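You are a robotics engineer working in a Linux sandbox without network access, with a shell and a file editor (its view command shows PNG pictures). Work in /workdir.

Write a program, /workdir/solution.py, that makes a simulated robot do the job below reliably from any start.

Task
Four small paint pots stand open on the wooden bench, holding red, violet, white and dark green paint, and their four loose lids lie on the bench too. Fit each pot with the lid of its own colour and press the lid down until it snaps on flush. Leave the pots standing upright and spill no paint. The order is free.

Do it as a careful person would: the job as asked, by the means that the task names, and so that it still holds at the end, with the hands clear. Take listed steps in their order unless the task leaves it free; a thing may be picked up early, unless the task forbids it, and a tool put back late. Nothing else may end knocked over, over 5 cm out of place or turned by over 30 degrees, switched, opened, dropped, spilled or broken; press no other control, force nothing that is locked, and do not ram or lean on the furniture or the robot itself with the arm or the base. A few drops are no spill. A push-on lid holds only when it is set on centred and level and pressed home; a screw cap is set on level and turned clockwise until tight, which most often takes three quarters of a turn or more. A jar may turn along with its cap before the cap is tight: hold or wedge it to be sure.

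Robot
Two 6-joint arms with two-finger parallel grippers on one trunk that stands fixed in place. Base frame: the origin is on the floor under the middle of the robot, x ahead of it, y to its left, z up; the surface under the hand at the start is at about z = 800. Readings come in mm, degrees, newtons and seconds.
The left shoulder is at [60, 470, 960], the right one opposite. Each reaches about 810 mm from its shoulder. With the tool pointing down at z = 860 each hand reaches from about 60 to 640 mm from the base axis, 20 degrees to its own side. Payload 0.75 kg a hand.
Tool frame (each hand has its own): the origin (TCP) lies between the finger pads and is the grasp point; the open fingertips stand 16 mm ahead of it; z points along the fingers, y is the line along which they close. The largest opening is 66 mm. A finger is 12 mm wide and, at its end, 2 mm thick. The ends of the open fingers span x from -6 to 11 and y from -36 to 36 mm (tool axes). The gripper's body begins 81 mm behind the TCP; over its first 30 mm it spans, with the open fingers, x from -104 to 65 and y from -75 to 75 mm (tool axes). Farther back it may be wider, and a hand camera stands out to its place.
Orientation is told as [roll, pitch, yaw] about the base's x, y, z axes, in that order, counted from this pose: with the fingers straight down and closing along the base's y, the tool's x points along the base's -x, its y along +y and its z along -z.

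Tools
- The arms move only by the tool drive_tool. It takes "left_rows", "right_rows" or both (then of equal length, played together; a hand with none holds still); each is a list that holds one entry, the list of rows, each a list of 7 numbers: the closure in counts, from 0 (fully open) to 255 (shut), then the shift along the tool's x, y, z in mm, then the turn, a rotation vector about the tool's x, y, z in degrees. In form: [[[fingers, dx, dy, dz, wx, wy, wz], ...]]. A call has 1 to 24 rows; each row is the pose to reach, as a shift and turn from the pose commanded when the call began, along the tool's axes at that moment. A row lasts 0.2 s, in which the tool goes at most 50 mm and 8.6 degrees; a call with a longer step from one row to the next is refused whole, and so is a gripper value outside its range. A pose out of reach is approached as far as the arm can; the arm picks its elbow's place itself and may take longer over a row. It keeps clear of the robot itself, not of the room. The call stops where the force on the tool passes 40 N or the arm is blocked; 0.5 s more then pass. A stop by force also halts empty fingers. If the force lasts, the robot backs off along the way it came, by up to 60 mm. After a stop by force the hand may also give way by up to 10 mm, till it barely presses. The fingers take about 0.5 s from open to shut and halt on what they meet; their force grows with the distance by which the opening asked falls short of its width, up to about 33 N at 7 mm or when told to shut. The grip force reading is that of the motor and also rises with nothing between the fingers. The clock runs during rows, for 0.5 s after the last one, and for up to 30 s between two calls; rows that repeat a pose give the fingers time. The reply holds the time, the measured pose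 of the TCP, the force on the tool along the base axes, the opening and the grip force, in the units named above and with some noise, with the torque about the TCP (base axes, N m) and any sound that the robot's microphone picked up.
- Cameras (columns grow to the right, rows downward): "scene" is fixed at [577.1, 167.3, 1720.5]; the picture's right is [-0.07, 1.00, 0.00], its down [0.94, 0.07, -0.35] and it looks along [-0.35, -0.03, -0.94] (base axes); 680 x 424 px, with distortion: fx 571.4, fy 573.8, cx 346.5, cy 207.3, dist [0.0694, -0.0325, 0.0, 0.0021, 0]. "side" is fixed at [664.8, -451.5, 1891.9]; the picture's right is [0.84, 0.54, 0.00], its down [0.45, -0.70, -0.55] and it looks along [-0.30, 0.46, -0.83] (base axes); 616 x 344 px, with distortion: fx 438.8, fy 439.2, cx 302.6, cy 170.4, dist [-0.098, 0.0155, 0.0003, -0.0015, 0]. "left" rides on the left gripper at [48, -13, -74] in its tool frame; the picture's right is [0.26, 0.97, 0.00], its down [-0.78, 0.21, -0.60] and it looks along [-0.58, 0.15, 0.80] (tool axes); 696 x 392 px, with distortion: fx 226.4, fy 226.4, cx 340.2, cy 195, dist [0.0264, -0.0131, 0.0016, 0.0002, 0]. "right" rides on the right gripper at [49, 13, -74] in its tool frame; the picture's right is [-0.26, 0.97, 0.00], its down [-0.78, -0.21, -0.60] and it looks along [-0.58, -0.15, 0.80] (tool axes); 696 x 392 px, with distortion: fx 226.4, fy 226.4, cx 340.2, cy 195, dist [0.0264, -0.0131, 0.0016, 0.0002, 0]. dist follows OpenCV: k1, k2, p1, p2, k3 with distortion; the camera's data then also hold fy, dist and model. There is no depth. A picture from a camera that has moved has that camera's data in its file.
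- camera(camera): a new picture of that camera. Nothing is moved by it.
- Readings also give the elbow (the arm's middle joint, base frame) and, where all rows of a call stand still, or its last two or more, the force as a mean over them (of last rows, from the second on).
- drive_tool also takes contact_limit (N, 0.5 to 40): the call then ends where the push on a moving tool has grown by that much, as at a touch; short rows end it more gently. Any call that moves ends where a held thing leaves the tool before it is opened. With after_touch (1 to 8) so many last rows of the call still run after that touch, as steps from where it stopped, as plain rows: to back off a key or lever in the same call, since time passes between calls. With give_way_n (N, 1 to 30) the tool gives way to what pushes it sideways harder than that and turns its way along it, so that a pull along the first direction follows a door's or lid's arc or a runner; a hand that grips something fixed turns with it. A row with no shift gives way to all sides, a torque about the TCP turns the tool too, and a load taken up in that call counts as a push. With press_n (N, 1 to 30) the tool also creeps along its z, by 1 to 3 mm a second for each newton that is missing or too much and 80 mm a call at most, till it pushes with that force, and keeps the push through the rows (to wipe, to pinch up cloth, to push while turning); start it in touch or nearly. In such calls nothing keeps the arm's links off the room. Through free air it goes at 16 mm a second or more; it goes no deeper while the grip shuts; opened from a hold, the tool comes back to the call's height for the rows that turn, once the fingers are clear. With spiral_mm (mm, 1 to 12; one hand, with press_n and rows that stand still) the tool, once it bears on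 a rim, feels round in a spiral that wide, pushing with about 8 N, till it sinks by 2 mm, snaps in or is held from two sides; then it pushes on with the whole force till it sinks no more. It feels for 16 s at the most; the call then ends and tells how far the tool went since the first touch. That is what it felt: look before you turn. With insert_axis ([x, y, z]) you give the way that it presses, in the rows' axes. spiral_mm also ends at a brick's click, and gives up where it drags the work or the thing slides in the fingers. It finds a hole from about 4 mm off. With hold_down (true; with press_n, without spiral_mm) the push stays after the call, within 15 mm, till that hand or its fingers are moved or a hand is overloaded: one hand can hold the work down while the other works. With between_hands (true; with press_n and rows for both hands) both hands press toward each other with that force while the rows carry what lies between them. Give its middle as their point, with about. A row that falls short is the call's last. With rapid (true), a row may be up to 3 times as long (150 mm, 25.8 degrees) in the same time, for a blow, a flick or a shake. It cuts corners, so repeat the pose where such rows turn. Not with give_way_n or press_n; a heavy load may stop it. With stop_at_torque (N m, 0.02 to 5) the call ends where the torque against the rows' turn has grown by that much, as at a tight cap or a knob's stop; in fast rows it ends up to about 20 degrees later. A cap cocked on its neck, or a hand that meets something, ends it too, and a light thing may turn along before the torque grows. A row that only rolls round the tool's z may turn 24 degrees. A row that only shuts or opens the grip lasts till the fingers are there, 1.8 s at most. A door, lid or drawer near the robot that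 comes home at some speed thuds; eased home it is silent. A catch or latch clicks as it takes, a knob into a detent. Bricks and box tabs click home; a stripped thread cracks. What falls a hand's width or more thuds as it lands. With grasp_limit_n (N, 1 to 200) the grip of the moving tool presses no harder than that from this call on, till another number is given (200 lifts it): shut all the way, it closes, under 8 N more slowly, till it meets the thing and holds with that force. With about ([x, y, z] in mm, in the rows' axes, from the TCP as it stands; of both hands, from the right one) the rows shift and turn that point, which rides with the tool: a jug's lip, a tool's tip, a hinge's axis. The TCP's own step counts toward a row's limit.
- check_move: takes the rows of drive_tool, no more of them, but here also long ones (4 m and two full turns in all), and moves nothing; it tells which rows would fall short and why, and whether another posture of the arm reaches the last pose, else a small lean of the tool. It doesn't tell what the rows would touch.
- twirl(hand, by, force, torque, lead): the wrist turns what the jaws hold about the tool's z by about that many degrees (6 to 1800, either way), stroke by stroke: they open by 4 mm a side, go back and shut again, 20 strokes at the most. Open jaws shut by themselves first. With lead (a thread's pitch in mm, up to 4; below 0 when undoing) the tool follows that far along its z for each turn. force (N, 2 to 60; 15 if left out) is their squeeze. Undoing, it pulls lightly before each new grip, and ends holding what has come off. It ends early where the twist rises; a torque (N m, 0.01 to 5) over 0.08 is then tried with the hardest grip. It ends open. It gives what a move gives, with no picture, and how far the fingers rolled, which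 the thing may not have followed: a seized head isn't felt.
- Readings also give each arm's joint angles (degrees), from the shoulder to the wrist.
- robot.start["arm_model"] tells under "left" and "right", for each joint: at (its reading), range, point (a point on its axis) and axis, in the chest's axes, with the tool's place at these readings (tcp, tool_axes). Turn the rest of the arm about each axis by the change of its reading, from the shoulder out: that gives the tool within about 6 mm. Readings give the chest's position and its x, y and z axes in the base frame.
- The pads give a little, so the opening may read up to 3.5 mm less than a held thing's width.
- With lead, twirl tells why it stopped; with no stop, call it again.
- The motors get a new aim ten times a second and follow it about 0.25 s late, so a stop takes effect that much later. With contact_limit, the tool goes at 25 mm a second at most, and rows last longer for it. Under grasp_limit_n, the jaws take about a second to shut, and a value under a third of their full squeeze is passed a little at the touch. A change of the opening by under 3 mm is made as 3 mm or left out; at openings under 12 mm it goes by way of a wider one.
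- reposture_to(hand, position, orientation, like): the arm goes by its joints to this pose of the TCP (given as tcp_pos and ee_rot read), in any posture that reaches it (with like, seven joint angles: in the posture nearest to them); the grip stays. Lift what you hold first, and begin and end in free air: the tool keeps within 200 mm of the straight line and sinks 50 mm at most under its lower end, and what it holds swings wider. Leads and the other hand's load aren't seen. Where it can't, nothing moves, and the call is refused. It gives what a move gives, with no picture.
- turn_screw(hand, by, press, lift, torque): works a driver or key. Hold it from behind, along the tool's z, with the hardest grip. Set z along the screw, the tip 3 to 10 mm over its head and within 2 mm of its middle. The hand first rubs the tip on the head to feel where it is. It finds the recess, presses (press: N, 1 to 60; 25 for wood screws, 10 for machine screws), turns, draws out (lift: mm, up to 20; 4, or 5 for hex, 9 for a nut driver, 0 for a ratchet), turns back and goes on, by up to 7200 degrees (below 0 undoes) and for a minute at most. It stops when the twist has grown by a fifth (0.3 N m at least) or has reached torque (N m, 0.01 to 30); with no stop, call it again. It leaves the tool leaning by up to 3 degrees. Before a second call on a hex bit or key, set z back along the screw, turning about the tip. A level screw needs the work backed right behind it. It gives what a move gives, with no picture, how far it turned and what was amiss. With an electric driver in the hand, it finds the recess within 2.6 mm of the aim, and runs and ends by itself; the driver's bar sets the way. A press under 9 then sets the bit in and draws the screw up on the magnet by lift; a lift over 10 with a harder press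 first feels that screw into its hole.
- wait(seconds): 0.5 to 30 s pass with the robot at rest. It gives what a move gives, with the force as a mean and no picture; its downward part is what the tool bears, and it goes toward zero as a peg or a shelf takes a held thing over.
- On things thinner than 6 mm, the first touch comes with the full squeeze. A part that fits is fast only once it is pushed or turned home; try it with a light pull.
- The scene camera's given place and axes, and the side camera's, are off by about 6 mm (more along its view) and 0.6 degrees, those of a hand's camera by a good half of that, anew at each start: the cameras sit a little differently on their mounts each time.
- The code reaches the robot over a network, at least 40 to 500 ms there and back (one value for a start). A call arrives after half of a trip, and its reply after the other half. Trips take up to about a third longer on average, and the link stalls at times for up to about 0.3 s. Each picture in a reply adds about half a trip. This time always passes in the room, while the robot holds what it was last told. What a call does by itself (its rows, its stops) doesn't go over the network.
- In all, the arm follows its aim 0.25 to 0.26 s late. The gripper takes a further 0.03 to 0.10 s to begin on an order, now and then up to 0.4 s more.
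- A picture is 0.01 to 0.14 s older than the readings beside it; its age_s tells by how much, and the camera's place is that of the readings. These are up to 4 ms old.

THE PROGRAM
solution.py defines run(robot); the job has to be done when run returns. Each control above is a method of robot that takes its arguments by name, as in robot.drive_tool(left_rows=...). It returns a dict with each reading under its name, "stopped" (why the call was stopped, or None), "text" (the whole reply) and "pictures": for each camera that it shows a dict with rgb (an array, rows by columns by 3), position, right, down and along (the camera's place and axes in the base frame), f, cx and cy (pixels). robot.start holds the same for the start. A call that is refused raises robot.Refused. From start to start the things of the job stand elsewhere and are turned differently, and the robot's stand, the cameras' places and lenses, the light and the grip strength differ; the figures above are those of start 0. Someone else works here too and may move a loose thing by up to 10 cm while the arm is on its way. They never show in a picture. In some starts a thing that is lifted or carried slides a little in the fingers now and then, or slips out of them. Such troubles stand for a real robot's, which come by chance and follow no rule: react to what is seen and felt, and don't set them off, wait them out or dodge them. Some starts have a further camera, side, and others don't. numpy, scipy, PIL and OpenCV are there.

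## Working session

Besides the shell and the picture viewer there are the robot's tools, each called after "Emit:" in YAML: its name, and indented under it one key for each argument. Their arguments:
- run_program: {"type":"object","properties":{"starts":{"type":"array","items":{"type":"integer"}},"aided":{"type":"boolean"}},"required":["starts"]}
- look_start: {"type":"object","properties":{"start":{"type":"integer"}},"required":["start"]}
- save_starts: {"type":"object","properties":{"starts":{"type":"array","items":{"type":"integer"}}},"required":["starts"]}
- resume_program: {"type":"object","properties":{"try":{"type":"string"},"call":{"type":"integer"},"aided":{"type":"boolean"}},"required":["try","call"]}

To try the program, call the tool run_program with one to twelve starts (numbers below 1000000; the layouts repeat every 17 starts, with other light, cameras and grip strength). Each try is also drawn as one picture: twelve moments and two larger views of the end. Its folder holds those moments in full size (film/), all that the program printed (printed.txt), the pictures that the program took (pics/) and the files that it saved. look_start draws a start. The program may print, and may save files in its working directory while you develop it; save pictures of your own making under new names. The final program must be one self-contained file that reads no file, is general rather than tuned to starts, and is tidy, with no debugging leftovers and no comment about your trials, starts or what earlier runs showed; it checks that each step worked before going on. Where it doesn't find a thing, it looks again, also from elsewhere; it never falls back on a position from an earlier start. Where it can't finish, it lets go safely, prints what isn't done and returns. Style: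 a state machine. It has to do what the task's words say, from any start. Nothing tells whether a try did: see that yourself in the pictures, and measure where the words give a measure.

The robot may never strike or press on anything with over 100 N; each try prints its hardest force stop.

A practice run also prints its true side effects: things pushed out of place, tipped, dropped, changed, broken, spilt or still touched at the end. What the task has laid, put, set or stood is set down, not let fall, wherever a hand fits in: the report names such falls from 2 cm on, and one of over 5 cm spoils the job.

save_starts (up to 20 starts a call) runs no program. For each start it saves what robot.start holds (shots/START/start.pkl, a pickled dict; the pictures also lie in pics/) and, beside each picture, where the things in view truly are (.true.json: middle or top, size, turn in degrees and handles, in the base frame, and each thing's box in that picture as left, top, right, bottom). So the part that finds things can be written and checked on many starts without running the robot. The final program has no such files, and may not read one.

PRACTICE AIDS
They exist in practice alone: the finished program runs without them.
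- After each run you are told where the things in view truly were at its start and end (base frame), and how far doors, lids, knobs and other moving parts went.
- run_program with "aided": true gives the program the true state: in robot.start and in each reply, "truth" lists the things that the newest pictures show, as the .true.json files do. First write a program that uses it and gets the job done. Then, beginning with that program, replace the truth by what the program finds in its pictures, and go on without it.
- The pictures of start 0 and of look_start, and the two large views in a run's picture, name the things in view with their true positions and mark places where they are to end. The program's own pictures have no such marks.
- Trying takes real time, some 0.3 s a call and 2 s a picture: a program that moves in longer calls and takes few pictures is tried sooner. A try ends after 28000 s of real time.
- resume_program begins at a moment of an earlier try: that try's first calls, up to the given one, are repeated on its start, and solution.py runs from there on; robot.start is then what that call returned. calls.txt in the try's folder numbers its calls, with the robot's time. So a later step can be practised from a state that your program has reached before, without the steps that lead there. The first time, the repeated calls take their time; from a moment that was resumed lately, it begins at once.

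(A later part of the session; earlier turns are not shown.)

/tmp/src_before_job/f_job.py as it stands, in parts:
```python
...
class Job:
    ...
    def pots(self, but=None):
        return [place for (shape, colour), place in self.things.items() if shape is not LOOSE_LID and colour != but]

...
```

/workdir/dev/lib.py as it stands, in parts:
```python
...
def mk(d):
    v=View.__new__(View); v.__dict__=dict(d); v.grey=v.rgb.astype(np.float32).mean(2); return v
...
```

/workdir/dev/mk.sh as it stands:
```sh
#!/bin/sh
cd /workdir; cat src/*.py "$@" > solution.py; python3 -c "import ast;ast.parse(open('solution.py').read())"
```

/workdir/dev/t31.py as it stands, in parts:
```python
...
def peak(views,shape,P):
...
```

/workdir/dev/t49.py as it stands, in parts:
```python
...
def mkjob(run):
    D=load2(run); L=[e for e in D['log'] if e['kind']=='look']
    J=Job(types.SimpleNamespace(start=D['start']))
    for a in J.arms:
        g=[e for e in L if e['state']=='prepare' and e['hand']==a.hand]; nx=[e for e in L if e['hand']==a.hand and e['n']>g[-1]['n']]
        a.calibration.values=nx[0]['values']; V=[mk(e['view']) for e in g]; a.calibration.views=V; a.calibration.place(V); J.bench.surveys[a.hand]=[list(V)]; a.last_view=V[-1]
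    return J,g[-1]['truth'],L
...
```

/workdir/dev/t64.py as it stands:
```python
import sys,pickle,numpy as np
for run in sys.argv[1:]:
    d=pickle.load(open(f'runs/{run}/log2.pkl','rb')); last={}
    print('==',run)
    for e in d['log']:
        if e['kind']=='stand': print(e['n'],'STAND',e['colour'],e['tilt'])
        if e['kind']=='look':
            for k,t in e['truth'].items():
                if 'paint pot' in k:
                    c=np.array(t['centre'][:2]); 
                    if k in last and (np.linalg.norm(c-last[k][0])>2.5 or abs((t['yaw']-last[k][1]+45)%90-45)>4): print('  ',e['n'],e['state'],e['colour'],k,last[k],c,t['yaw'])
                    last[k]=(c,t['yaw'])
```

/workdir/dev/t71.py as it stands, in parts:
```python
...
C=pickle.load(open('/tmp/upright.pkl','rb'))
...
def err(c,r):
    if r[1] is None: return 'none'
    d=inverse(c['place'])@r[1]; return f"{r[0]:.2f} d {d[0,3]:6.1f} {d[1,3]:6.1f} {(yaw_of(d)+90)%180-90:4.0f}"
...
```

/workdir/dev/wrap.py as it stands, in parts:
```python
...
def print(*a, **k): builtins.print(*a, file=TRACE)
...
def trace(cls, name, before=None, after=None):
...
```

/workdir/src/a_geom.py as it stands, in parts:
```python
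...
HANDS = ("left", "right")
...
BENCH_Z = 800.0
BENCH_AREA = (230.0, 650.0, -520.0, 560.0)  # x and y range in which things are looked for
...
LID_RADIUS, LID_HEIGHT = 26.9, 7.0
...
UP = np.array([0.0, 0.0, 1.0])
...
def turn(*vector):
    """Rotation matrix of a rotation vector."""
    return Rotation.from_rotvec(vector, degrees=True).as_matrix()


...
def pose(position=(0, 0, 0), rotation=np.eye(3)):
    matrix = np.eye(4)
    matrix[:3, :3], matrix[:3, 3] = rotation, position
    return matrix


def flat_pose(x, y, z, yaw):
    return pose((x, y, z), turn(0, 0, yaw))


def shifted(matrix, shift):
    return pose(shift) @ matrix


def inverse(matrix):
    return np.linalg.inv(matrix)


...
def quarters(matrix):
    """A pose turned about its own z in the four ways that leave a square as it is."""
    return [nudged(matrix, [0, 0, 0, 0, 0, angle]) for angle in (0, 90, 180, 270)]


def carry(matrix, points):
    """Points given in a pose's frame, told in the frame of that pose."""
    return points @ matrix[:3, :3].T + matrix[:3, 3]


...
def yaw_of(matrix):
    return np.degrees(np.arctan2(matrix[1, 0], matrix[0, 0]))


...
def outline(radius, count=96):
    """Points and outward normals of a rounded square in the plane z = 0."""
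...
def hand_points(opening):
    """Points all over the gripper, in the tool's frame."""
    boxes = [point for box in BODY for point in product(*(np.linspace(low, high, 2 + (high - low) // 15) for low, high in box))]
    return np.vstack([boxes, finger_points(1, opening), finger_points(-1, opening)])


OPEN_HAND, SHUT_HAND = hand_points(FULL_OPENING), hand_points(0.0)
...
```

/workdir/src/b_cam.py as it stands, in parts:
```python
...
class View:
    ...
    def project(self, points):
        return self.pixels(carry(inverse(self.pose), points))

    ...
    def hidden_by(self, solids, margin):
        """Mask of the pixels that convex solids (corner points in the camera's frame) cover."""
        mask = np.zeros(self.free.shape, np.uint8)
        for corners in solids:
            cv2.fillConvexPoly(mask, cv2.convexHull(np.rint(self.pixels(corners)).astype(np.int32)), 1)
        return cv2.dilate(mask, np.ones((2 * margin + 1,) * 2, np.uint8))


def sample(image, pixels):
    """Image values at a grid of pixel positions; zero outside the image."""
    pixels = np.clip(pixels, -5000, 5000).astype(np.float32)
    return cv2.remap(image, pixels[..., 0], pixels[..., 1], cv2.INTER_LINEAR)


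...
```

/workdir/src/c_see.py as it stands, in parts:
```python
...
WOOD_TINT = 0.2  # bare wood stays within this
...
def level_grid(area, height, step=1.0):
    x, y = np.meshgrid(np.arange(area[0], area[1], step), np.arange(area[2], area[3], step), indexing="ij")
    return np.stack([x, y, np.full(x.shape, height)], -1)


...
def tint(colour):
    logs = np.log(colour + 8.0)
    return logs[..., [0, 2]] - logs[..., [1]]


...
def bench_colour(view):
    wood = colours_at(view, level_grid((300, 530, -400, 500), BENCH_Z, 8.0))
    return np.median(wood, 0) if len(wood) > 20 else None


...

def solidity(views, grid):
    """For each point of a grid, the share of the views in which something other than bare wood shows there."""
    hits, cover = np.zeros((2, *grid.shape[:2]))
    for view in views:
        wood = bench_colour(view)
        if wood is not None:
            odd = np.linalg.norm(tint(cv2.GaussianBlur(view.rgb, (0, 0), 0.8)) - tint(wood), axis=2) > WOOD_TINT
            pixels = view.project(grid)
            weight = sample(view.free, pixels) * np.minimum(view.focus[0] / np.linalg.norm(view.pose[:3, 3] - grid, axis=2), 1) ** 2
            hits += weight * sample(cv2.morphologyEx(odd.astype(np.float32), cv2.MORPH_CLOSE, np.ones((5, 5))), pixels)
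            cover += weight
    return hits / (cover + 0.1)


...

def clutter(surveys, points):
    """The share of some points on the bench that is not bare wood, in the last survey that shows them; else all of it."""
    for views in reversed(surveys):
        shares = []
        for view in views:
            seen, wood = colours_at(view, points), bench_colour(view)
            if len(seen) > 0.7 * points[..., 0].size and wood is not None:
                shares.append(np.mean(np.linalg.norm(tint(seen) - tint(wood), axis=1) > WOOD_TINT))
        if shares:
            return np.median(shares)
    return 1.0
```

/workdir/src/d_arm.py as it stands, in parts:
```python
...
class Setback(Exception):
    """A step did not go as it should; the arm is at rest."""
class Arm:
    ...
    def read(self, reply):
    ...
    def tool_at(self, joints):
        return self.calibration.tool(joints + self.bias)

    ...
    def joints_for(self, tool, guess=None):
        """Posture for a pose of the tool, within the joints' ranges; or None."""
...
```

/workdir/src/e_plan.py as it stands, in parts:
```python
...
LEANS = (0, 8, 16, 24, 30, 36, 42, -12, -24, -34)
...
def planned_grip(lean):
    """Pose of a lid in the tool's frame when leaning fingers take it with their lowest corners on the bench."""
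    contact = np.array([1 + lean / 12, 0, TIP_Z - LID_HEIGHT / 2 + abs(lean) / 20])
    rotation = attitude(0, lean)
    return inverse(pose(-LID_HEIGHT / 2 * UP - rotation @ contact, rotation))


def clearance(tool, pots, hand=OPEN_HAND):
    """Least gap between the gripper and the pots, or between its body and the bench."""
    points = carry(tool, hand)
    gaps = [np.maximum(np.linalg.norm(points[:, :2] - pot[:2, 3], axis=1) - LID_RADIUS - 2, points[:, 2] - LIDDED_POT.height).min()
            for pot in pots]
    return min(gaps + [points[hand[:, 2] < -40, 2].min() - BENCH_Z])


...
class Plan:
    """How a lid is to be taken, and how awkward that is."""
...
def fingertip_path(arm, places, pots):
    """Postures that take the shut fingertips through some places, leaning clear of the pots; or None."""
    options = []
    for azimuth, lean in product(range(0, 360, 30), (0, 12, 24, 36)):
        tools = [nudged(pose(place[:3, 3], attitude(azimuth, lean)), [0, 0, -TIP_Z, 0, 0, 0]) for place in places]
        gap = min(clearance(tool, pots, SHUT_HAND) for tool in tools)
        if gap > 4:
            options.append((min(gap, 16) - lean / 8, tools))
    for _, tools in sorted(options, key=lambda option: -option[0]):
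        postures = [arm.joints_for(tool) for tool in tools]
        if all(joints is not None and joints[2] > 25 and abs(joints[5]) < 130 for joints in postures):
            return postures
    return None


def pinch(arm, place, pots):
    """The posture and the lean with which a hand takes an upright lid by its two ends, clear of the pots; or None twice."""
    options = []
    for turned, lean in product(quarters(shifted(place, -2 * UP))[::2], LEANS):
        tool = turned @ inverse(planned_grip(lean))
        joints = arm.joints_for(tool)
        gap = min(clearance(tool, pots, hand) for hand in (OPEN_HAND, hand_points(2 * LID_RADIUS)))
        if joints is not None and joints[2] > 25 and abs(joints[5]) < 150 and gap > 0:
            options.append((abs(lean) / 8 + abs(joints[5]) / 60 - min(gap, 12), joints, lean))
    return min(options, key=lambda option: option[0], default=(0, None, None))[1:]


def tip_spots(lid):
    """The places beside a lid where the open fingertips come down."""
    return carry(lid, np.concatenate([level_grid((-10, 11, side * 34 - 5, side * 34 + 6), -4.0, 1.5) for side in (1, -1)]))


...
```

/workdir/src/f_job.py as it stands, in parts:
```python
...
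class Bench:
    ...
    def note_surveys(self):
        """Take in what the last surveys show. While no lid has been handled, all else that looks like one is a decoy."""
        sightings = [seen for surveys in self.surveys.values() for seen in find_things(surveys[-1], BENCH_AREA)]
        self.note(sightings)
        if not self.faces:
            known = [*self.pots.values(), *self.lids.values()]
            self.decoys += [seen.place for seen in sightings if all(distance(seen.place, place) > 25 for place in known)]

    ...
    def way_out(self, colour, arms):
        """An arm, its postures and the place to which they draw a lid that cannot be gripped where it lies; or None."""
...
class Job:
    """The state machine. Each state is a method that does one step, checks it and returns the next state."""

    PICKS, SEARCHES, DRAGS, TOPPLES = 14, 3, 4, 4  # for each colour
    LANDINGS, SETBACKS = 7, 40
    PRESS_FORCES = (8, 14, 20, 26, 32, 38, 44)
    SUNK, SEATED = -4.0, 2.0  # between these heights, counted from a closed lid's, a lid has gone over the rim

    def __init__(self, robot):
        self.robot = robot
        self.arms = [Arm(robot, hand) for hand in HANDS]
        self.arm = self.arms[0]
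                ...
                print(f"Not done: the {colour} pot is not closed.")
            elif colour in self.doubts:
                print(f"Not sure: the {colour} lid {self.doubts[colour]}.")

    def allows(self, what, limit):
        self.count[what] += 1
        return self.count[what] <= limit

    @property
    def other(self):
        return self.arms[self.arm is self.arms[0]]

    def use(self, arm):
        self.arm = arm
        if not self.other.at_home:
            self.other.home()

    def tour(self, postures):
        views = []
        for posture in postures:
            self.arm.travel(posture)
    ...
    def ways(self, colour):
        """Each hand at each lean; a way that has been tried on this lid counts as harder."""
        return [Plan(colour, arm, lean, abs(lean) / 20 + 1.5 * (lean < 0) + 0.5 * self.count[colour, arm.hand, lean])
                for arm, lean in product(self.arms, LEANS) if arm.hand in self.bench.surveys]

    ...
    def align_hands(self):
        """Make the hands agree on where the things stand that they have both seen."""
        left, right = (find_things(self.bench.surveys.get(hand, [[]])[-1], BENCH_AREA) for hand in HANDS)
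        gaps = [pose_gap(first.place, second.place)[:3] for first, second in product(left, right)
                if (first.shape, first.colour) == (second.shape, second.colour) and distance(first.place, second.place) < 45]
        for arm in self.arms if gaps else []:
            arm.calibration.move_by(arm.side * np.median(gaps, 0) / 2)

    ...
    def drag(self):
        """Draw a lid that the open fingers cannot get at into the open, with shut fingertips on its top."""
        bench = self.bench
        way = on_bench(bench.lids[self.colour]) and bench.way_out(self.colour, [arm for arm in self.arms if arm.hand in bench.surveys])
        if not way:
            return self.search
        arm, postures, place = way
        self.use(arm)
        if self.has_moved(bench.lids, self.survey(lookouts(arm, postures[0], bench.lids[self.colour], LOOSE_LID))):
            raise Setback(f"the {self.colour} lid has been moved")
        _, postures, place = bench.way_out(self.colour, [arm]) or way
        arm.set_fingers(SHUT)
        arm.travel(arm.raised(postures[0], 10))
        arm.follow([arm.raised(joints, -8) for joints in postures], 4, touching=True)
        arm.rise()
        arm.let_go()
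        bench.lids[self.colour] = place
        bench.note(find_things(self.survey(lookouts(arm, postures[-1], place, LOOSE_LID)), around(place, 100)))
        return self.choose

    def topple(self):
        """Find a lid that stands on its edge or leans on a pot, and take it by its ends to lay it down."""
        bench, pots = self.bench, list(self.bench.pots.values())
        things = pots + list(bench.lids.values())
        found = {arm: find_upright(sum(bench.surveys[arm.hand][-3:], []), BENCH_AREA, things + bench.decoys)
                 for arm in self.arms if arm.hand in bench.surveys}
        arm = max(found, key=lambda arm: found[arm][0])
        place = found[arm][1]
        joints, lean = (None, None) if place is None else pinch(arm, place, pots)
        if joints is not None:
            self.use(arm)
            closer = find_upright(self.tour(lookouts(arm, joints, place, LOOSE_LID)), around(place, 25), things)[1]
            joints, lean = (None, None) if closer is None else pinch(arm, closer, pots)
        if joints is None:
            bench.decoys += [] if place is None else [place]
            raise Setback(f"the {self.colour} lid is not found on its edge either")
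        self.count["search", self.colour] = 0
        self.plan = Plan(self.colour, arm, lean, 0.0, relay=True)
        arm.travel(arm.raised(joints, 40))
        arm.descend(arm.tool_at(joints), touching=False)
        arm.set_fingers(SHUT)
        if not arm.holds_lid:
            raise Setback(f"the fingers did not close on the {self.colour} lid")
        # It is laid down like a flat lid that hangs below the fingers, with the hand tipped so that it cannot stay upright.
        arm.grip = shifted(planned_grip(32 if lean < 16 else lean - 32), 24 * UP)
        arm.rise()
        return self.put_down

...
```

```bash
cd /workdir; python3 - <<'E'
s=open('src/c_see.py').read()
a=s.index('def solidity'); b=s.index('def clutter')
s=s[:a]+'''def solidity(views, grid, things):
    """For each point of a grid, the share of the views in which neither bare wood nor a known thing shows there."""
    rims = [carry(place, outline(LID_RADIUS + 1, 24)[0]) for place in things]
    solids = [np.r_[rim, rim * [1, 1, 0] + BENCH_Z * UP] for rim in rims]
    hits, cover = np.zeros((2, *grid.shape[:2]))
    for view in views:
        wood = bench_colour(view)
        if wood is not None:
            odd = np.linalg.norm(tint(cv2.GaussianBlur(view.rgb, (0, 0), 0.8)) - tint(wood), axis=2) > WOOD_TINT
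            local = [carry(inverse(view.pose), solid) for solid in solids]
            free = view.free > view.hidden_by([solid for solid in local if solid[:, 2].min() > 20], 2)
            pixels = view.project(grid)
            sharpness = np.minimum(view.focus[0] / np.linalg.norm(view.pose[:3, 3] - grid, axis=2), 1.0) ** 2
            weight = sample(free.astype(np.uint8), pixels) * sharpness
            hits += weight * sample(cv2.morphologyEx(odd.astype(np.float32), cv2.MORPH_CLOSE, np.ones((9, 9))), pixels)
            cover += weight
    return hits / (cover + 0.1)


def find_upright(views, things):
    """What looks most like a lid on its edge, apart from some known things: its score and a level pose with y along its width."""
    grid = level_grid(BENCH_AREA, BENCH_Z + LID_RADIUS + 2, 2.0)
    solid = solidity(views, grid, things) ** 3
    found = []
    for yaw in range(0, 180, 5):
        across, along, _ = np.abs(level_grid((-40, 41, -40, 41), 0.0, 2.0) @ turn(0, 0, yaw)).transpose(2, 0, 1)
        bar = (across < 3) & (along < 24)
        ends = (across < 6) & (along > 29) & (along < 38)
        sides = (across > 10) & (across < 18) & (along < 28)
        scores = cv2.filter2D(solid, -1, bar / bar.sum() - ends / ends.sum() - sides / sides.sum())
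        found.append((scores.max(), flat_pose(*grid[np.unravel_index(scores.argmax(), scores.shape)], yaw)))
    return max(found, key=lambda peak: peak[0])


'''+s[b:]
open('src/c_see.py','w').write(s)
E
cd dev; cat > t74.py <<'E'
from t72 import *
k=0
while k<len(C):
    c=C[k]; out=[]
    for h in (0,1):
        V=[mk(v) for v in C[k+h]['views']]; t=time.time(); r=find_upright(V,[p for p in C[k+h]['things'] if not (abs(p[0,3]-459)<1 and abs(p[1,3]+16)<1 and p is not C[k+h]['things'][2] and False)]); out.append(err(c,r))
    k+=2
    if k<len(C) and C[k]['close']: k+=1
    print(f"{c['name']:9}",c['tilt'],' | '.join(out),f'{time.time()-t:.1f}s')
# negative cases: the first surveys
from t49 import mkjob
for run in ('032_start122','032_start123','032_start125','032_start127','032_start128','032_start129','032_start131','032_start132','032_start135','032_start136','031_start109','031_start110','031_start111','031_start113'):
    J,T,L=mkjob(run); J.align_hands(); J.bench.note_surveys()
    print(run,[(round(r[0],2),r[1][:2,3]) for h in HANDS for r in [find_upright(J.bench.surveys[h][0],[*J.bench.pots.values(),*J.bench.lids.values()])]])
E
python3 t74.py
```

```text
2/dar     63 0.64 d   -1.3   21.4   61 | 0.72 d   -3.9   -1.2   -4 0.7s
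2/vio     72 0.78 d    3.0    3.0    4 | 0.46 d -303.9 -178.2   89 0.7s
5/dar     74 0.64 d   -0.4  -12.4  -16 | 0.75 d    2.9   -0.8  -16 0.6s
5/whi     90 0.52 d   12.4  -19.6   -0 | 0.88 d    0.4   -3.1   -5 0.6s
5/red     68 0.79 d   -1.7   -1.4   -4 | 0.46 d  -84.0 -669.0  -44 0.8s
8/whi     69 0.42 d   -5.4 -194.6   59 | 0.61 d   -4.3   -1.2    4 0.8s
8/red     90 0.47 d  -35.4  241.2   28 | 0.89 d   -0.8   -2.1   -2 0.7s
12/whi    63 0.42 d  -26.1 -137.0   85 | 0.85 d    2.0   -1.0   -0 0.7s
12/dar    72 0.46 d   43.2   -0.1    5 | 0.80 d    1.0    0.1    5 0.7s
12/red    69 0.78 d   -2.3    1.6    5 | 0.48 d -529.9 -235.1   80 0.7s
start5    90 0.83 d    9.0   -1.0    0 | 0.46 d  207.0 -627.0  -20 0.5s
start12   90 0.75 d    3.0   -5.0  -90 | 0.49 d  119.0 -455.0  -20 0.6s
start124  50 0.41 d -205.0 -152.0   -5 | 0.56 d    7.0  -12.0  -90 0.7s
032_start122 [(np.float64(0.66), array([568., 408.])), (np.float64(0.51), array([ 604., -296.]))]
032_start123 [(np.float64(0.51), array([494., 244.])), (np.float64(0.44), array([ 608., -258.]))]
032_start125 [(np.float64(0.71), array([580., 402.])), (np.float64(0.49), array([ 602., -308.]))]
032_start127 [(np.float64(0.52), array([570., 454.])), (np.float64(0.51), array([384.,  38.]))]
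032_start128 [(np.float64(0.73), array([578., 396.])), (np.float64(0.52), array([ 594., -308.]))]
032_start129 [(np.float64(0.61), array([614., 452.])), (np.float64(0.42), array([ 586., -332.]))]
032_start131 [(np.float64(0.49), array([526., -84.])), (np.float64(0.61), array([ 648., -450.]))]
032_start132 [(np.float64(0.66), array([528., 298.])), (np.float64(0.46), array([ 586., -292.]))]
032_start135 [(np.float64(0.46), array([498., 114.])), (np.float64(0.58), array([ 648., -398.]))]
032_start136 [(np.float64(0.57), array([482., 292.])), (np.float64(0.54), array([ 648., -394.]))]
031_start109 [(np.float64(0.49), array([536., 292.])), (np.float64(0.46), array([ 584., -302.]))]
031_start110 [(np.float64(0.55), array([568., 454.])), (np.float64(0.56), array([384.,  38.]))]
031_start111 [(np.float64(0.69), array([578., 398.])), (np.float64(0.51), array([ 230., -370.]))]
031_start113 [(np.float64(0.66), array([486., 302.])), (np.float64(0.46), array([ 610., -304.]))]
```

```bash
cd /workdir; python3 - <<'E'
s=open('src/c_see.py').read()
s=s.replace('''def find_upright(views, things):
    """What looks most like a lid on its edge, apart from some known things: its score and a level pose with y along its width."""
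''','''def find_upright(views, earlier_views, things):
    """What has newly come to look most like a lid on its edge: its score and a level pose with y along its width."""
''').replace('''    solid = solidity(views, grid, things) ** 3
''','''    solid = np.maximum(solidity(views, grid, things) ** 3 - solidity(earlier_views, grid, things) ** 3, 0)
''')
open('src/c_see.py','w').write(s)
E
cd dev; cat > t75.py <<'E'
from t72 import *
from t49 import mkjob
RUN={'2':'034_start2','5':'034_start5','8':'034_start8','12':'034_start12','start5':'033_start5','start12':'033_start12','start124':'032_start124'}
J={}
k=0
while k<len(C):
    c=C[k]; out=[]; run=RUN[c['name'].split('/')[0]]
    if run not in J: J[run]=mkjob(run)[0]; J[run].align_hands()
    for h in (0,1):
        V=[mk(v) for v in C[k+h]['views']]; F=J[run].bench.surveys[HANDS[h]][0]; th=[p for n,p in enumerate(C[k+h]['things']) if n<4 or p[2,3]<830]
        r=find_upright(V,F,th); n=find_upright(V,F,th+[shifted(c['place'],33*UP)]); out.append(err(c,r)+f' neg {n[0]:.2f}')
    k+=2
    if k<len(C) and C[k]['close']: k+=1
    print(f"{c['name']:9}",c['tilt'],' | '.join(out))
E
python3 t75.py
```

```text
2/dar     63 0.64 d   -1.3   21.4   61 neg 0.55 | 0.72 d   -3.9   -1.2   -4 neg 0.43
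2/vio     72 0.78 d    3.0    3.0    4 neg 0.56 | 0.46 d    3.3   20.9   89 neg 0.43
5/dar     74 0.64 d   -0.4  -12.4  -16 neg 0.42 | 0.75 d    2.9   -0.8  -16 neg 0.40
5/whi     90 0.49 d  -15.6   31.3   10 neg 0.40 | 0.86 d   -0.6   -5.8   -5 neg 0.49
5/red     68 0.79 d   -1.7   -1.4   -4 neg 0.40 | 0.45 d -435.8 -524.8  -24 neg 0.45
8/whi     69 0.41 d -642.8  -88.6   79 neg 0.41 | 0.60 d   -4.3   -1.2    4 neg 0.48
8/red     90 0.63 d   -4.2  -16.1   53 neg 0.44 | 0.89 d   -0.8   -2.1   -2 neg 0.34
12/whi    63 0.45 d -618.1 -148.6  -80 neg 0.45 | 0.85 d    2.0   -1.0   -0 neg 0.37
12/dar    72 0.46 d   43.2   -0.1    5 neg 0.40 | 0.80 d    1.0    0.1    5 neg 0.36
12/red    69 0.77 d   -0.7    3.9   10 neg 0.42 | 0.36 d -428.5  155.7   70 neg 0.36
start5    90 0.83 d    9.0   -1.0    0 neg 0.45 | 0.41 d    5.0  -21.0   10 neg 0.38
start12   90 0.69 d    3.0   -5.0  -90 neg 0.48 | 0.36 d -249.0 -291.0  -30 neg 0.36
start124  50 0.41 d -223.0  438.0   25 neg 0.41 | 0.56 d    7.0  -12.0  -90 neg 0.34
```

```bash
cd /workdir; python3 - <<'E'
s=open('src/f_job.py').read()
a=s.index('    def topple(self):'); b=s.index('        self.plan = Plan(self.colour, arm, lean, 0.0, relay=True)')
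s=s[:a]+'''    def topple(self):
        """Find a lid that stands on its edge or leans on a pot, and take it by its ends to lay it down."""
        bench, pots = self.bench, list(self.bench.pots.values())
        self.count["search", self.colour] = 0
        score, place = max((find_upright(sum(surveys[-3:], []), surveys[0], pots + list(bench.lids.values()))
                            for surveys in bench.surveys.values()), key=lambda peak: peak[0])
        if score < 0.5:
            raise Setback(f"the {self.colour} lid is not found on its edge either")
        arm, joints, lean = pinch(self.calibrated, place, pots)
        self.use(arm)
'''+s[b:]
s=s.replace('''    def use(self, arm):''','''    @property
    def calibrated(self):
        return [arm for arm in self.arms if arm.hand in self.bench.surveys]

    def use(self, arm):''')
s=s.replace('''                for arm, lean in product(self.arms, LEANS) if arm.hand in self.bench.surveys]''','''                for arm, lean in product(self.calibrated, LEANS)]''')
s=s.replace('''bench.way_out(self.colour, [arm for arm in self.arms if arm.hand in bench.surveys])''','''bench.way_out(self.colour, self.calibrated)''')
s=s.replace("PICKS, SEARCHES, DRAGS, TOPPLES = 14, 3, 4, 4","PICKS, SEARCHES, DRAGS, TOPPLES = 14, 3, 4, 3")
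open('src/f_job.py','w').write(s)
s=open('src/e_plan.py').read()
a=s.index('def pinch('); b=s.index('def tip_spots')
s=s[:a]+'''def pinch(arms, place, pots):
    """The arm, its posture and its lean that take an upright lid by its two ends, clear of the pots."""
    options = []
    for arm, turned, lean in product(arms, quarters(shifted(place, -4 * UP))[::2], LEANS):
        tool = turned @ inverse(planned_grip(lean))
        joints = arm.joints_for(tool)
        gap = min(clearance(tool, pots, hand) for hand in (OPEN_HAND, hand_points(2 * LID_RADIUS)))
        if joints is not None and joints[2] > 25 and abs(joints[5]) < 150 and gap > 0:
            options.append((abs(lean) / 8 + abs(joints[5]) / 60 - min(joints[2], 60) / 10 - min(gap, 12), arm, joints, lean))
    if not options:
        raise Setback("no hand can get at the upright lid")
    return min(options, key=lambda option: option[0])[1:]


'''+s[b:]
s=s.replace("product(range(0, 360, 30), (0, 12, 24, 36))","product(range(0, 360, 15), range(0, 43, 6))")
open('src/e_plan.py','w').write(s)
E
cd dev; cat > t76.py <<'E'
from t72 import *
from t49 import mkjob
RUN={'2':'034_start2','5':'034_start5','8':'034_start8','12':'034_start12','start5':'033_start5','start12':'033_start12','start124':'032_start124'}
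J={}
k=0
while k<len(C):
    c=C[k]; out=[]; run=RUN[c['name'].split('/')[0]]
    if run not in J: J[run]=mkjob(run)[0]; J[run].align_hands()
    R=[]
    for h in (0,1):
        V=[mk(v) for v in C[k+h]['views']]; F=J[run].bench.surveys[HANDS[h]][0]; th=[p for n,p in enumerate(C[k+h]['things']) if n<4 or p[2,3]<830]
        R.append(find_upright(V,F,th))
    h=int(R[1][0]>R[0][0])
    try: a,q,lean=pinch(J[run].arms,R[h][1],th[:4]); print(c['name'],HANDS[h],a.hand,lean,q.round(),round(clearance(a.tool_at(q),th[:4]),1))
    except Setback as e: print(c['name'],e,R[h][1][:3,3],yaw_of(R[h][1]),[p[:2,3] for p in th[:4]])
    k+=2
    if k<len(C) and C[k]['close']: k+=1
E
python3 t76.py
```

```text
2/dar right right 16 [ 55.  48.  59. -16.  73.  98.] 11.2
2/vio left left 16 [ 39.  35.  84.  13.  52. -54.] 12.6
5/dar right right 16 [ 50.  36.  82. -15.  55.  62.] 13.7
5/whi right right 16 [ 47.  29.  95. -19.  56.  91.] 13.3
5/red left left -12 [27. 28. 96.  9. 65. 41.] 10.0
8/whi right right 16 [ 23.  24. 103.  21.  51. -94.] 7.1
8/red right right 0 [ 50.  37.  79.   1.  63. -84.] 25.9
12/whi right right 16 [ 19.  13. 122.  26.  40. -89.] 10.4
12/dar right right -12 [ 40.  28.  96.  -7.  62. -46.] 7.4
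12/red left left 16 [ 27.  28.  96.  17.  51. -70.] 9.8
start5 left left -12 [31. 31. 91.  6. 70. 27.] 5.3
start12 no hand can get at the upright lid [484.   98.  828.9] 89.99999999999999 [array([469.,  65.]), array([458., -15.]), array([467., 169.]), array([ 388., -263.])]
start124 right right -12 [ 42.  46.  62.  -8.  82. -43.] 4.9
```

```bash
cd /workdir/dev; cat > t77.py <<'E'
from t49 import *
J=mkjob('033_start12')[0]; J.align_hands()
pots=[flat_pose(*p,860,0) for p in [(469,65),(458,-15),(467,169),(388,-263)]]
place=flat_pose(484,98,828.9,90)
for arm,turned,lean in product(J.arms,quarters(shifted(place,-4*UP))[::2],LEANS):
    tool=turned@inverse(planned_grip(lean)); q=arm.joints_for(tool)
    gap = min(clearance(tool, pots, hand) for hand in (OPEN_HAND, hand_points(2 * LID_RADIUS)))
    print(arm.hand,round(yaw_of(turned)),lean,round(gap,1),None if q is None else q.round())
E
python3 t77.py
```

```text
left 90 0 -8.1 [ 41.  51.  53.  -1.  77. 135.]
left 90 8 -11.1 [ 43.  57.  41.  -7.  88. 138.]
left 90 16 -13.5 None
left 90 24 -15.3 None
left 90 30 -16.2 None
left 90 36 -16.8 None
left 90 42 -17.0 None
left 90 -12 -2.8 [ 38.  44.  66.   9.  64. 127.]
left 90 -24 -1.4 [ 34.  41.  75.  24.  53. 115.]
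left 90 -34 -4.9 [ 31.  39.  82.  39.  48. 100.]
left -90 0 -9.0 [ 41.  51.  52.  -1.  78. -45.]
left -90 8 -5.6 [ 39.  47.  61.   5.  68. -49.]
left -90 16 -1.6 [ 37.  43.  69.  14.  60. -56.]
left -90 24 -4.5 [ 34.  41.  75.  24.  54. -65.]
left -90 30 -11.1 [ 32.  40.  79.  32.  50. -73.]
left -90 36 -15.9 [ 30.  39.  83.  42.  48. -83.]
left -90 42 -17.2 [ 28.  39.  86.  52.  47. -93.]
left -90 -12 -12.5 None
left -90 -24 -15.8 None
left -90 -34 -17.4 None
right 90 0 -8.1 None
right 90 8 -11.1 None
right 90 16 -13.5 None
right 90 24 -15.3 None
right 90 30 -16.2 None
right 90 36 -16.8 None
right 90 42 -17.0 None
right 90 -12 -2.8 None
right 90 -24 -1.4 None
right 90 -34 -4.9 None
right -90 0 -9.0 None
right -90 8 -5.6 None
right -90 16 -1.6 None
right -90 24 -4.5 None
right -90 30 -11.1 None
right -90 36 -15.9 None
right -90 42 -17.2 None
right -90 -12 -12.5 None
right -90 -24 -15.8 None
right -90 -34 -17.4 None
```

```bash
cd /workdir; sed -i 's/abs(joints\[5\]) < 150 and gap > 0:/abs(joints[5]) < 150 and gap > -3:/' src/e_plan.py; cat >> dev/standtest.py <<'E'
trace(globals(), 'find_upright', after=lambda v, r, m, *a: print('    upright', round(r[0], 2), r[1][:2, 3], round(yaw_of(r[1]))))
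E
sh dev/mk.sh dev/wrap.py dev/standtest.py; python3 -m pyflakes solution.py 2>/dev/null | head
```

```text
(no output)
```

Emit:
run_program:
  starts: [4,6,10,11]
  aided: true

```text
start 4: the program ran to its end; ended at 1771 s after 945 calls; force stops 0; side effects: none; picture: runs/035_start4/film.png
truly, at the start (base frame, mm): red paint pot middle [376.0, 308.0, 830.0], turned 64.0 degrees; violet paint pot middle [481.0, 185.0, 830.0], turned 45.0 degrees; white paint pot middle [443.0, 59.0, 830.0], turned 122.0 degrees; dark green paint pot middle [425.0, -259.0, 830.0], turned 4.0 degrees; violet pot lid middle [370.0, 220.0, 804.0], turned -90.0 degrees; fine brush middle [470.0, 240.0, 803.0], turned -147.0 degrees; red pot lid middle [370.0, 100.0, 804.0], turned -90.0 degrees; dark green pot lid middle [370.0, -20.0, 804.0], turned -90.0 degrees; white pot lid middle [370.0, -140.0, 804.0], turned -90.0 degrees; gessoed panel middle [615.0, 215.0, 809.0], turned -91.0 degrees; bare lime panel middle [615.0, 355.0, 809.0], turned -88.0 degrees; gilded panel middle [615.0, 75.0, 809.0], turned -89.0 degrees; gilding drawer middle [469.0, 107.0, 670.0], slid to 0.0 (shut 0.0, open 340.0); agate burnisher middle [518.0, -260.0, 806.0], turned 90.0 degrees; brush drawer middle [469.0, 462.0, 670.0], slid to 0.0 (shut 0.0, open 340.0); finished olive panel middle [615.0, -65.0, 809.0], turned -92.0 degrees
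truly, at the end (base frame, mm): red paint pot middle [375.0, 308.0, 830.0], turned 64.0 degrees; violet paint pot middle [480.0, 186.0, 830.0], turned 45.0 degrees; white paint pot middle [442.0, 62.0, 830.0], turned 123.0 degrees; dark green paint pot middle [428.0, -273.0, 830.0], turned 34.0 degrees; red pot lid middle [375.0, 308.0, 860.0], turned 62.0 degrees; dark green pot lid middle [428.0, -273.0, 860.0], turned -52.0 degrees; fine brush middle [470.0, 240.0, 803.0], turned -147.0 degrees; violet pot lid middle [480.0, 186.0, 860.0], turned -45.0 degrees; agate burnisher middle [518.0, -260.0, 806.0], turned 90.0 degrees; sanding block middle [570.0, -440.0, 815.0], turned 0.0 degrees; water mister trigger middle [575.0, -654.0, 980.0], turned to -0.0 degrees (shut 0.0, open 20.0); sponge middle [570.0, -520.0, 816.0]; varnish brush middle [547.0, -273.0, 806.0], turned 90.0 degrees; bole brush middle [575.0, -270.0, 805.0], turned 90.0 degrees; bare lime panel middle [615.0, 355.0, 809.0], turned -88.0 degrees; brush drawer middle [469.0, 462.0, 670.0], slid to 0.0 (shut 0.0, open 340.0)
truly, parts that move: gilding drawer slides from 0 (shut) to 340 (open) mm: 0 at the start, 0 to 0 on the way, 0 at the end; brush drawer slides from 0 (shut) to 340 (open) mm: 0 at the start, 0 to 0 on the way, 0 at the end; water mister trigger turns from 0 (shut) to 20 (open) degrees: -0 at the start, -0 to -0 on the way, -0 at the end; light box power button slides from 0 (shut) to 2 (open) mm: -0 at the start, -0 to -0 on the way, -0 at the end; card drawer slides from 0 (shut) to 340 (open) mm: 0 at the start, 0 to 0 on the way, 0 at the end
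4 flush; put_down: the lid has slipped out of the fingers; set_on: the lid has slipped out of the fingers

start 6: the program ran to its end; ended at 1927 s after 951 calls; force stops 0; side effects: none; picture: runs/035_start6/film.png
truly, at the start (base frame, mm): red paint pot middle [466.0, 250.0, 830.0], turned -172.0 degrees; violet paint pot middle [467.0, 94.0, 830.0], turned -2.0 degrees; white paint pot middle [482.0, -12.0, 830.0], turned 148.0 degrees; dark green paint pot middle [453.0, -145.0, 830.0], turned -123.0 degrees; dark green pot lid middle [370.0, -70.0, 804.0], turned -90.0 degrees; white pot lid middle [370.0, -190.0, 804.0], turned -90.0 degrees; red pot lid middle [370.0, 50.0, 804.0], turned -90.0 degrees; agate burnisher middle [518.0, -310.0, 806.0], turned 90.0 degrees; finished olive panel middle [615.0, -115.0, 809.0], turned -92.0 degrees; varnish brush middle [547.0, -323.0, 806.0], turned 90.0 degrees; violet pot lid middle [370.0, 170.0, 804.0], turned -90.0 degrees; fine brush middle [517.0, 130.0, 817.0], turned 170.0 degrees; bole brush middle [575.0, -320.0, 805.0], turned 90.0 degrees; gilded panel middle [615.0, 25.0, 809.0], turned -89.0 degrees; flat gesso brush middle [625.0, -320.0, 808.0], turned 90.0 degrees; drying rack middle [630.0, 520.0, 850.0], turned -90.0 degrees
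truly, at the end (base frame, mm): red paint pot middle [466.0, 250.0, 830.0], turned -172.0 degrees; violet paint pot middle [467.0, 94.0, 830.0], turned -2.0 degrees; white paint pot middle [481.0, -11.0, 830.0], turned 149.0 degrees; dark green paint pot middle [451.0, -147.0, 830.0], turned -123.0 degrees; red pot lid middle [466.0, 250.0, 860.0], turned -170.0 degrees; agate burnisher middle [518.0, -310.0, 806.0], turned 90.0 degrees; dark green pot lid middle [451.0, -147.0, 860.0], turned -123.0 degrees; varnish brush middle [547.0, -323.0, 806.0], turned 90.0 degrees; sanding block middle [570.0, -490.0, 815.0], turned 0.0 degrees; bole brush middle [575.0, -320.0, 805.0], turned 90.0 degrees; sponge middle [570.0, -570.0, 816.0]; violet pot lid middle [467.0, 94.0, 860.0], turned -92.0 degrees; drying rack middle [630.0, 520.0, 850.0], turned -90.0 degrees; water mister trigger middle [575.0, -704.0, 980.0], turned to -0.0 degrees (shut 0.0, open 20.0)
truly, parts that move: light box power button slides from 0 (shut) to 2 (open) mm: -0 at the start, -0 to -0 on the way, -0 at the end; water mister trigger turns from 0 (shut) to 20 (open) degrees: -0 at the start, -0 to -0 on the way, -0 at the end; gilding drawer slides from 0 (shut) to 340 (open) mm: 0 at the start, 0 to 0 on the way, 0 at the end; card drawer slides from 0 (shut) to 340 (open) mm: 0 at the start, 0 to 0 on the way, 0 at the end
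4 flush; find_lid: the dark green lid has been moved; find_lid: the white lid has been moved; grasp: the fingers did not close on the violet lid; find_lid: the violet lid has been moved

start 10: the program ran to its end; ended at 1755 s after 930 calls; force stops 1, the hardest at 40 N; side effects: none; picture: runs/035_start10/film.png
truly, at the start (base frame, mm): red paint pot middle [463.0, 345.0, 830.0], turned 118.0 degrees; violet paint pot middle [528.0, 196.0, 830.0], turned 63.0 degrees; white paint pot middle [502.0, 24.0, 830.0], turned -28.0 degrees; dark green paint pot middle [533.0, -106.0, 830.0], turned 122.0 degrees; violet pot lid middle [420.0, 220.0, 804.0], turned -90.0 degrees; fine brush middle [514.0, 251.0, 803.0], turned -122.0 degrees; dark green pot lid middle [420.0, -20.0, 804.0], turned -90.0 degrees; white pot lid middle [420.0, -140.0, 804.0], turned -90.0 degrees; red pot lid middle [420.0, 100.0, 804.0], turned -90.0 degrees; bare lime panel middle [665.0, 355.0, 809.0], turned -88.0 degrees; gessoed panel middle [665.0, 215.0, 809.0], turned -91.0 degrees; drying rack middle [680.0, 570.0, 850.0], turned -90.0 degrees; brush drawer middle [519.0, 462.0, 670.0], slid to 0.0 (shut 0.0, open 340.0); gilded panel middle [665.0, 75.0, 809.0], turned -89.0 degrees; gilding drawer middle [519.0, 107.0, 670.0], slid to 0.0 (shut 0.0, open 340.0); agate burnisher middle [568.0, -260.0, 806.0], turned 90.0 degrees
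truly, at the end (base frame, mm): red paint pot middle [463.0, 346.0, 830.0], turned 119.0 degrees; violet paint pot middle [543.0, 176.0, 830.0], turned 93.0 degrees; white paint pot middle [501.0, 23.0, 830.0], turned -28.0 degrees; dark green paint pot middle [530.0, -108.0, 830.0], turned 123.0 degrees; red pot lid middle [463.0, 346.0, 860.0], turned 119.0 degrees; fine brush middle [514.0, 252.0, 803.0], turned -126.0 degrees; violet pot lid middle [543.0, 176.0, 860.0], turned 93.0 degrees; agate burnisher middle [568.0, -260.0, 806.0], turned 90.0 degrees; sanding block middle [620.0, -440.0, 815.0], turned 0.0 degrees
truly, parts that move: brush drawer slides from 0 (shut) to 340 (open) mm: 0 at the start, 0 to 0 on the way, 0 at the end; gilding drawer slides from 0 (shut) to 340 (open) mm: 0 at the start, 0 to 0 on the way, 0 at the end; light box power button slides from 0 (shut) to 2 (open) mm: -0 at the start, -0 to -0 on the way, -0 at the end; card drawer slides from 0 (shut) to 340 (open) mm: 0 at the start, 0 to 0 on the way, 0 at the end; water mister trigger turns from 0 (shut) to 20 (open) degrees: -0 at the start, -0 to -0 on the way, -0 at the end
4 flush; find_lid: the white lid has been moved

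start 11: the program ran to its end; ended at 2269 s after 1086 calls; force stops 1, the hardest at 40 N; side effects: pot was pushed out of place; picture: runs/035_start11/film.png
truly, at the start (base frame, mm): red paint pot middle [467.0, 351.0, 830.0], turned 93.0 degrees; violet paint pot middle [464.0, 119.0, 830.0], turned -12.0 degrees; white paint pot middle [461.0, -26.0, 830.0], turned 89.0 degrees; dark green paint pot middle [370.0, -181.0, 830.0], turned -152.0 degrees; violet pot lid middle [370.0, 270.0, 804.0], turned -90.0 degrees; red pot lid middle [370.0, 150.0, 804.0], turned -90.0 degrees; white pot lid middle [370.0, -90.0, 804.0], turned -90.0 degrees; fine brush middle [519.0, 147.0, 817.0], turned 158.0 degrees; dark green pot lid middle [370.0, 30.0, 804.0], turned -90.0 degrees; gessoed panel middle [615.0, 265.0, 809.0], turned -91.0 degrees; bare lime panel middle [615.0, 405.0, 809.0], turned -88.0 degrees; gilded panel middle [615.0, 125.0, 809.0], turned -89.0 degrees; agate burnisher middle [518.0, -210.0, 806.0], turned 90.0 degrees; gilding drawer middle [469.0, 157.0, 670.0], slid to 0.0 (shut 0.0, open 340.0); varnish brush middle [547.0, -223.0, 806.0], turned 90.0 degrees; bole brush middle [575.0, -220.0, 805.0], turned 90.0 degrees
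truly, at the end (base frame, mm): red paint pot middle [485.0, 445.0, 830.0], turned 161.0 degrees; violet paint pot middle [459.0, 108.0, 830.0], turned -11.0 degrees; white paint pot middle [460.0, -23.0, 830.0], turned 89.0 degrees; dark green paint pot middle [393.0, -183.0, 830.0], turned -153.0 degrees; red pot lid middle [485.0, 445.0, 860.0], turned -19.0 degrees; dark green pot lid middle [393.0, -183.0, 860.0], turned -63.0 degrees; water mister trigger middle [575.0, -604.0, 980.0], turned to -0.0 degrees (shut 0.0, open 20.0); sanding block middle [570.0, -390.0, 815.0], turned 0.0 degrees; sponge middle [570.0, -470.0, 816.0]; violet pot lid middle [459.0, 108.0, 860.0], turned -12.0 degrees; agate burnisher middle [518.0, -210.0, 806.0], turned 90.0 degrees; water mister middle [575.0, -635.0, 912.0], turned -90.0 degrees; varnish brush middle [547.0, -223.0, 806.0], turned 90.0 degrees; bare lime panel middle [615.0, 405.0, 809.0], turned -88.0 degrees; teaspoon middle [565.0, -535.0, 807.0], turned 0.0 degrees; fine brush middle [523.0, 156.0, 818.0], turned 137.0 degrees
truly, parts that move: gilding drawer slides from 0 (shut) to 340 (open) mm: 0 at the start, 0 to 0 on the way, 0 at the end; light box power button slides from 0 (shut) to 2 (open) mm: -0 at the start, -0 to -0 on the way, -0 at the end; water mister trigger turns from 0 (shut) to 20 (open) degrees: -0 at the start, -0 to -0 on the way, -0 at the end; card drawer slides from 0 (shut) to 340 (open) mm: 0 at the start, 0 to 0 on the way, 0 at the end; desk fan speed dial turns from 0 (shut) to 120 (open) degrees: 0 at the start, 0 to 0 on the way, 0 at the end
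4 flush; find_lid: the dark green lid has been moved; grasp: the fingers hold only the edge of the dark green lid; grasp: the fingers hold only the edge of the violet lid; topple: the fingers did not close on the red lid; turn_over: the top of the white lid is not seen; turn_over: the top of the white lid is not seen; turn_over: the top of the white lid is not seen
```

```bash
cd /workdir; python3 dev/t64.py 035_start4 035_start6 035_start10 035_start11; for s in 4 6 10 11; do echo "=== $s"; grep -nE "STAND|upright|topple|^[a-z_]*:|flush|Not |STOP" runs/035_start$s/trace.txt | cut -c1-130; done
```

```text
== 035_start4
100 STAND white 65
   103 search white dark green paint pot (array([ 425., -259.]), 4.0) [ 427. -272.] 32.0
311 STAND red 75
581 STAND dark green 90
809 STAND violet 90
== 035_start6
99 STAND dark green 75
320 STAND white 90
532 STAND red 65
742 STAND violet 90
== 035_start10
97 STAND white 75
311 STAND dark green 90
469 STAND violet 90
776 STAND red 75
   780 search red violet paint pot (array([526., 198.]), 63.0) [543. 176.] 93.0
== 035_start11
98 STAND dark green 75
357 STAND violet 75
   360 search violet violet paint pot (array([464., 119.]), -12.0) [459. 109.] -11.0
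500 STAND red 65
   616 search red red paint pot (array([467., 351.]), 93.0) [484. 445.] 161.0
   695 turn_over red dark green paint pot (array([ 370., -182.]), -152.0) [ 412. -185.] -153.0
805 STAND white 65
   808 search white dark green paint pot (array([ 412., -185.]), -153.0) [ 393. -183.] -153.0
=== 4
18:   STAND white [ 443.6  -213.46  823.67] bearing 61 tilt 65
51:      STOP 179 stopped in row 13 (left hand): the held thing left the tool; the commanded pose is now the measured one
52:put_down: the lid has slipped out of the fingers
86:The white lid sits flush on its pot.
99:   STAND red [359.66 342.1  824.85] bearing 112 tilt 75
116:[416] topple red right (42, 6.9, '') 
117:    upright 0.72 [360. 342.] 110
118:    upright 0.35 [ 230. -114.] 90
136:      STOP 462 stopped in row 6 (left hand): the held thing left the tool; the commanded pose is now the measured one
137:set_on: the lid has slipped out of the fingers
172:The red lid sits flush on its pot.
185:   STAND dark green [439.11   4.07 824.49] bearing 273 tilt 90
202:[686] topple dark green left (42, 6.3, '') 
203:    upright 0.61 [436.  -4.] 75
204:    upright 0.65 [438.   8.] 105
254:The dark green lid sits flush on its pot.
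267:   STAND violet [420.65 166.06 825.28] bearing 194 tilt 90
329:The violet lid sits flush on its pot.
=== 6
19:   STAND dark green [ 422.67 -131.01  826.3 ] bearing 156 tilt 75
36:[205] topple dark green left (42, 7.4, '') 
37:    upright 0.65 [ 414. -112.] 160
38:    upright 0.81 [ 422. -130.] 150
47:find_lid: the dark green lid has been moved
78:The dark green lid sits flush on its pot.
91:   STAND white [443.25  73.79 828.93] bearing 197 tilt 90
108:[426] topple white left (42, 9.0, '') 
109:    upright 0.82 [440.  70.] 25
110:    upright 0.57 [436.  98.] 160
119:find_lid: the white lid has been moved
148:The white lid sits flush on its pot.
161:   STAND red [487.59 127.7  825.15] bearing 69 tilt 65
178:[637] topple red right (42, 7.9, '') 
179:    upright 0.59 [488. 122.] 70
180:    upright 0.45 [234.  12.] 15
214:The red lid sits flush on its pot.
227:   STAND violet [443.87 -22.37 825.95] bearing 181 tilt 90
244:[848] topple violet right (42, 9.4, '') 
245:    upright 0.63 [446. -32.] 20
246:    upright 0.77 [442. -18.] 0
259:grasp: the fingers did not close on the violet lid
265:find_lid: the violet lid has been moved
296:The violet lid sits flush on its pot.
=== 10
18:   STAND white [ 489.92 -106.14  824.91] bearing 171 tilt 75
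35:[203] topple white left (42, 6.4, '') 
36:    upright 0.55 [478. -92.] 175
37:    upright 0.73 [ 484. -108.] 165
46:find_lid: the white lid has been moved
76:The white lid sits flush on its pot.
89:   STAND dark green [454.42  25.97 826.29] bearing 173 tilt 90
151:The dark green lid sits flush on its pot.
164:   STAND violet [492.4  182.65 826.04] bearing 213 tilt 90
181:[575] topple violet right (42, 4.9, '') 
182:    upright 0.69 [488. 188.] 25
183:    upright 0.51 [588. -82.] 30
246:      STOP 700 stopped in row 4 (left hand): the force on the tool passed its limit at 40 N (the readings are from after the s
270:The violet lid sits flush on its pot.
283:   STAND red [495.79 219.91 828.22] bearing 138 tilt 75
343:The red lid sits flush on its pot.
=== 11
18:   STAND dark green [ 352.44 -146.39  824.84] bearing 141 tilt 75
35:[204] topple dark green left (42, 8.0, '') 
36:    upright 0.57 [ 348. -124.] 135
37:    upright 0.9 [ 352. -148.] 135
46:find_lid: the dark green lid has been moved
55:      STOP 256 stopped in row 5 (right hand): the force on the tool passed its limit at 40 N (the readings are from after the s
58:grasp: the fingers hold only the edge of the dark green lid
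90:The dark green lid sits flush on its pot.
103:   STAND violet [473.47 159.8  820.96] bearing 64 tilt 75
118:grasp: the fingers hold only the edge of the violet lid
149:The violet lid sits flush on its pot.
162:   STAND red [491.11 316.15 823.82] bearing 301 tilt 65
179:[605] topple red right (42, 8.1, '') 
180:    upright 0.65 [500. 322.] 165
181:    upright 0.49 [232.   2.] 10
183:topple: the fingers did not close on the red lid
247:The red lid sits flush on its pot.
260:   STAND white [ 460.13 -175.23  825.46] bearing 9 tilt 65
289:turn_over: the top of the white lid is not seen
317:turn_over: the top of the white lid is not seen
345:turn_over: the top of the white lid is not seen
409:The white lid sits flush on its pot.
```

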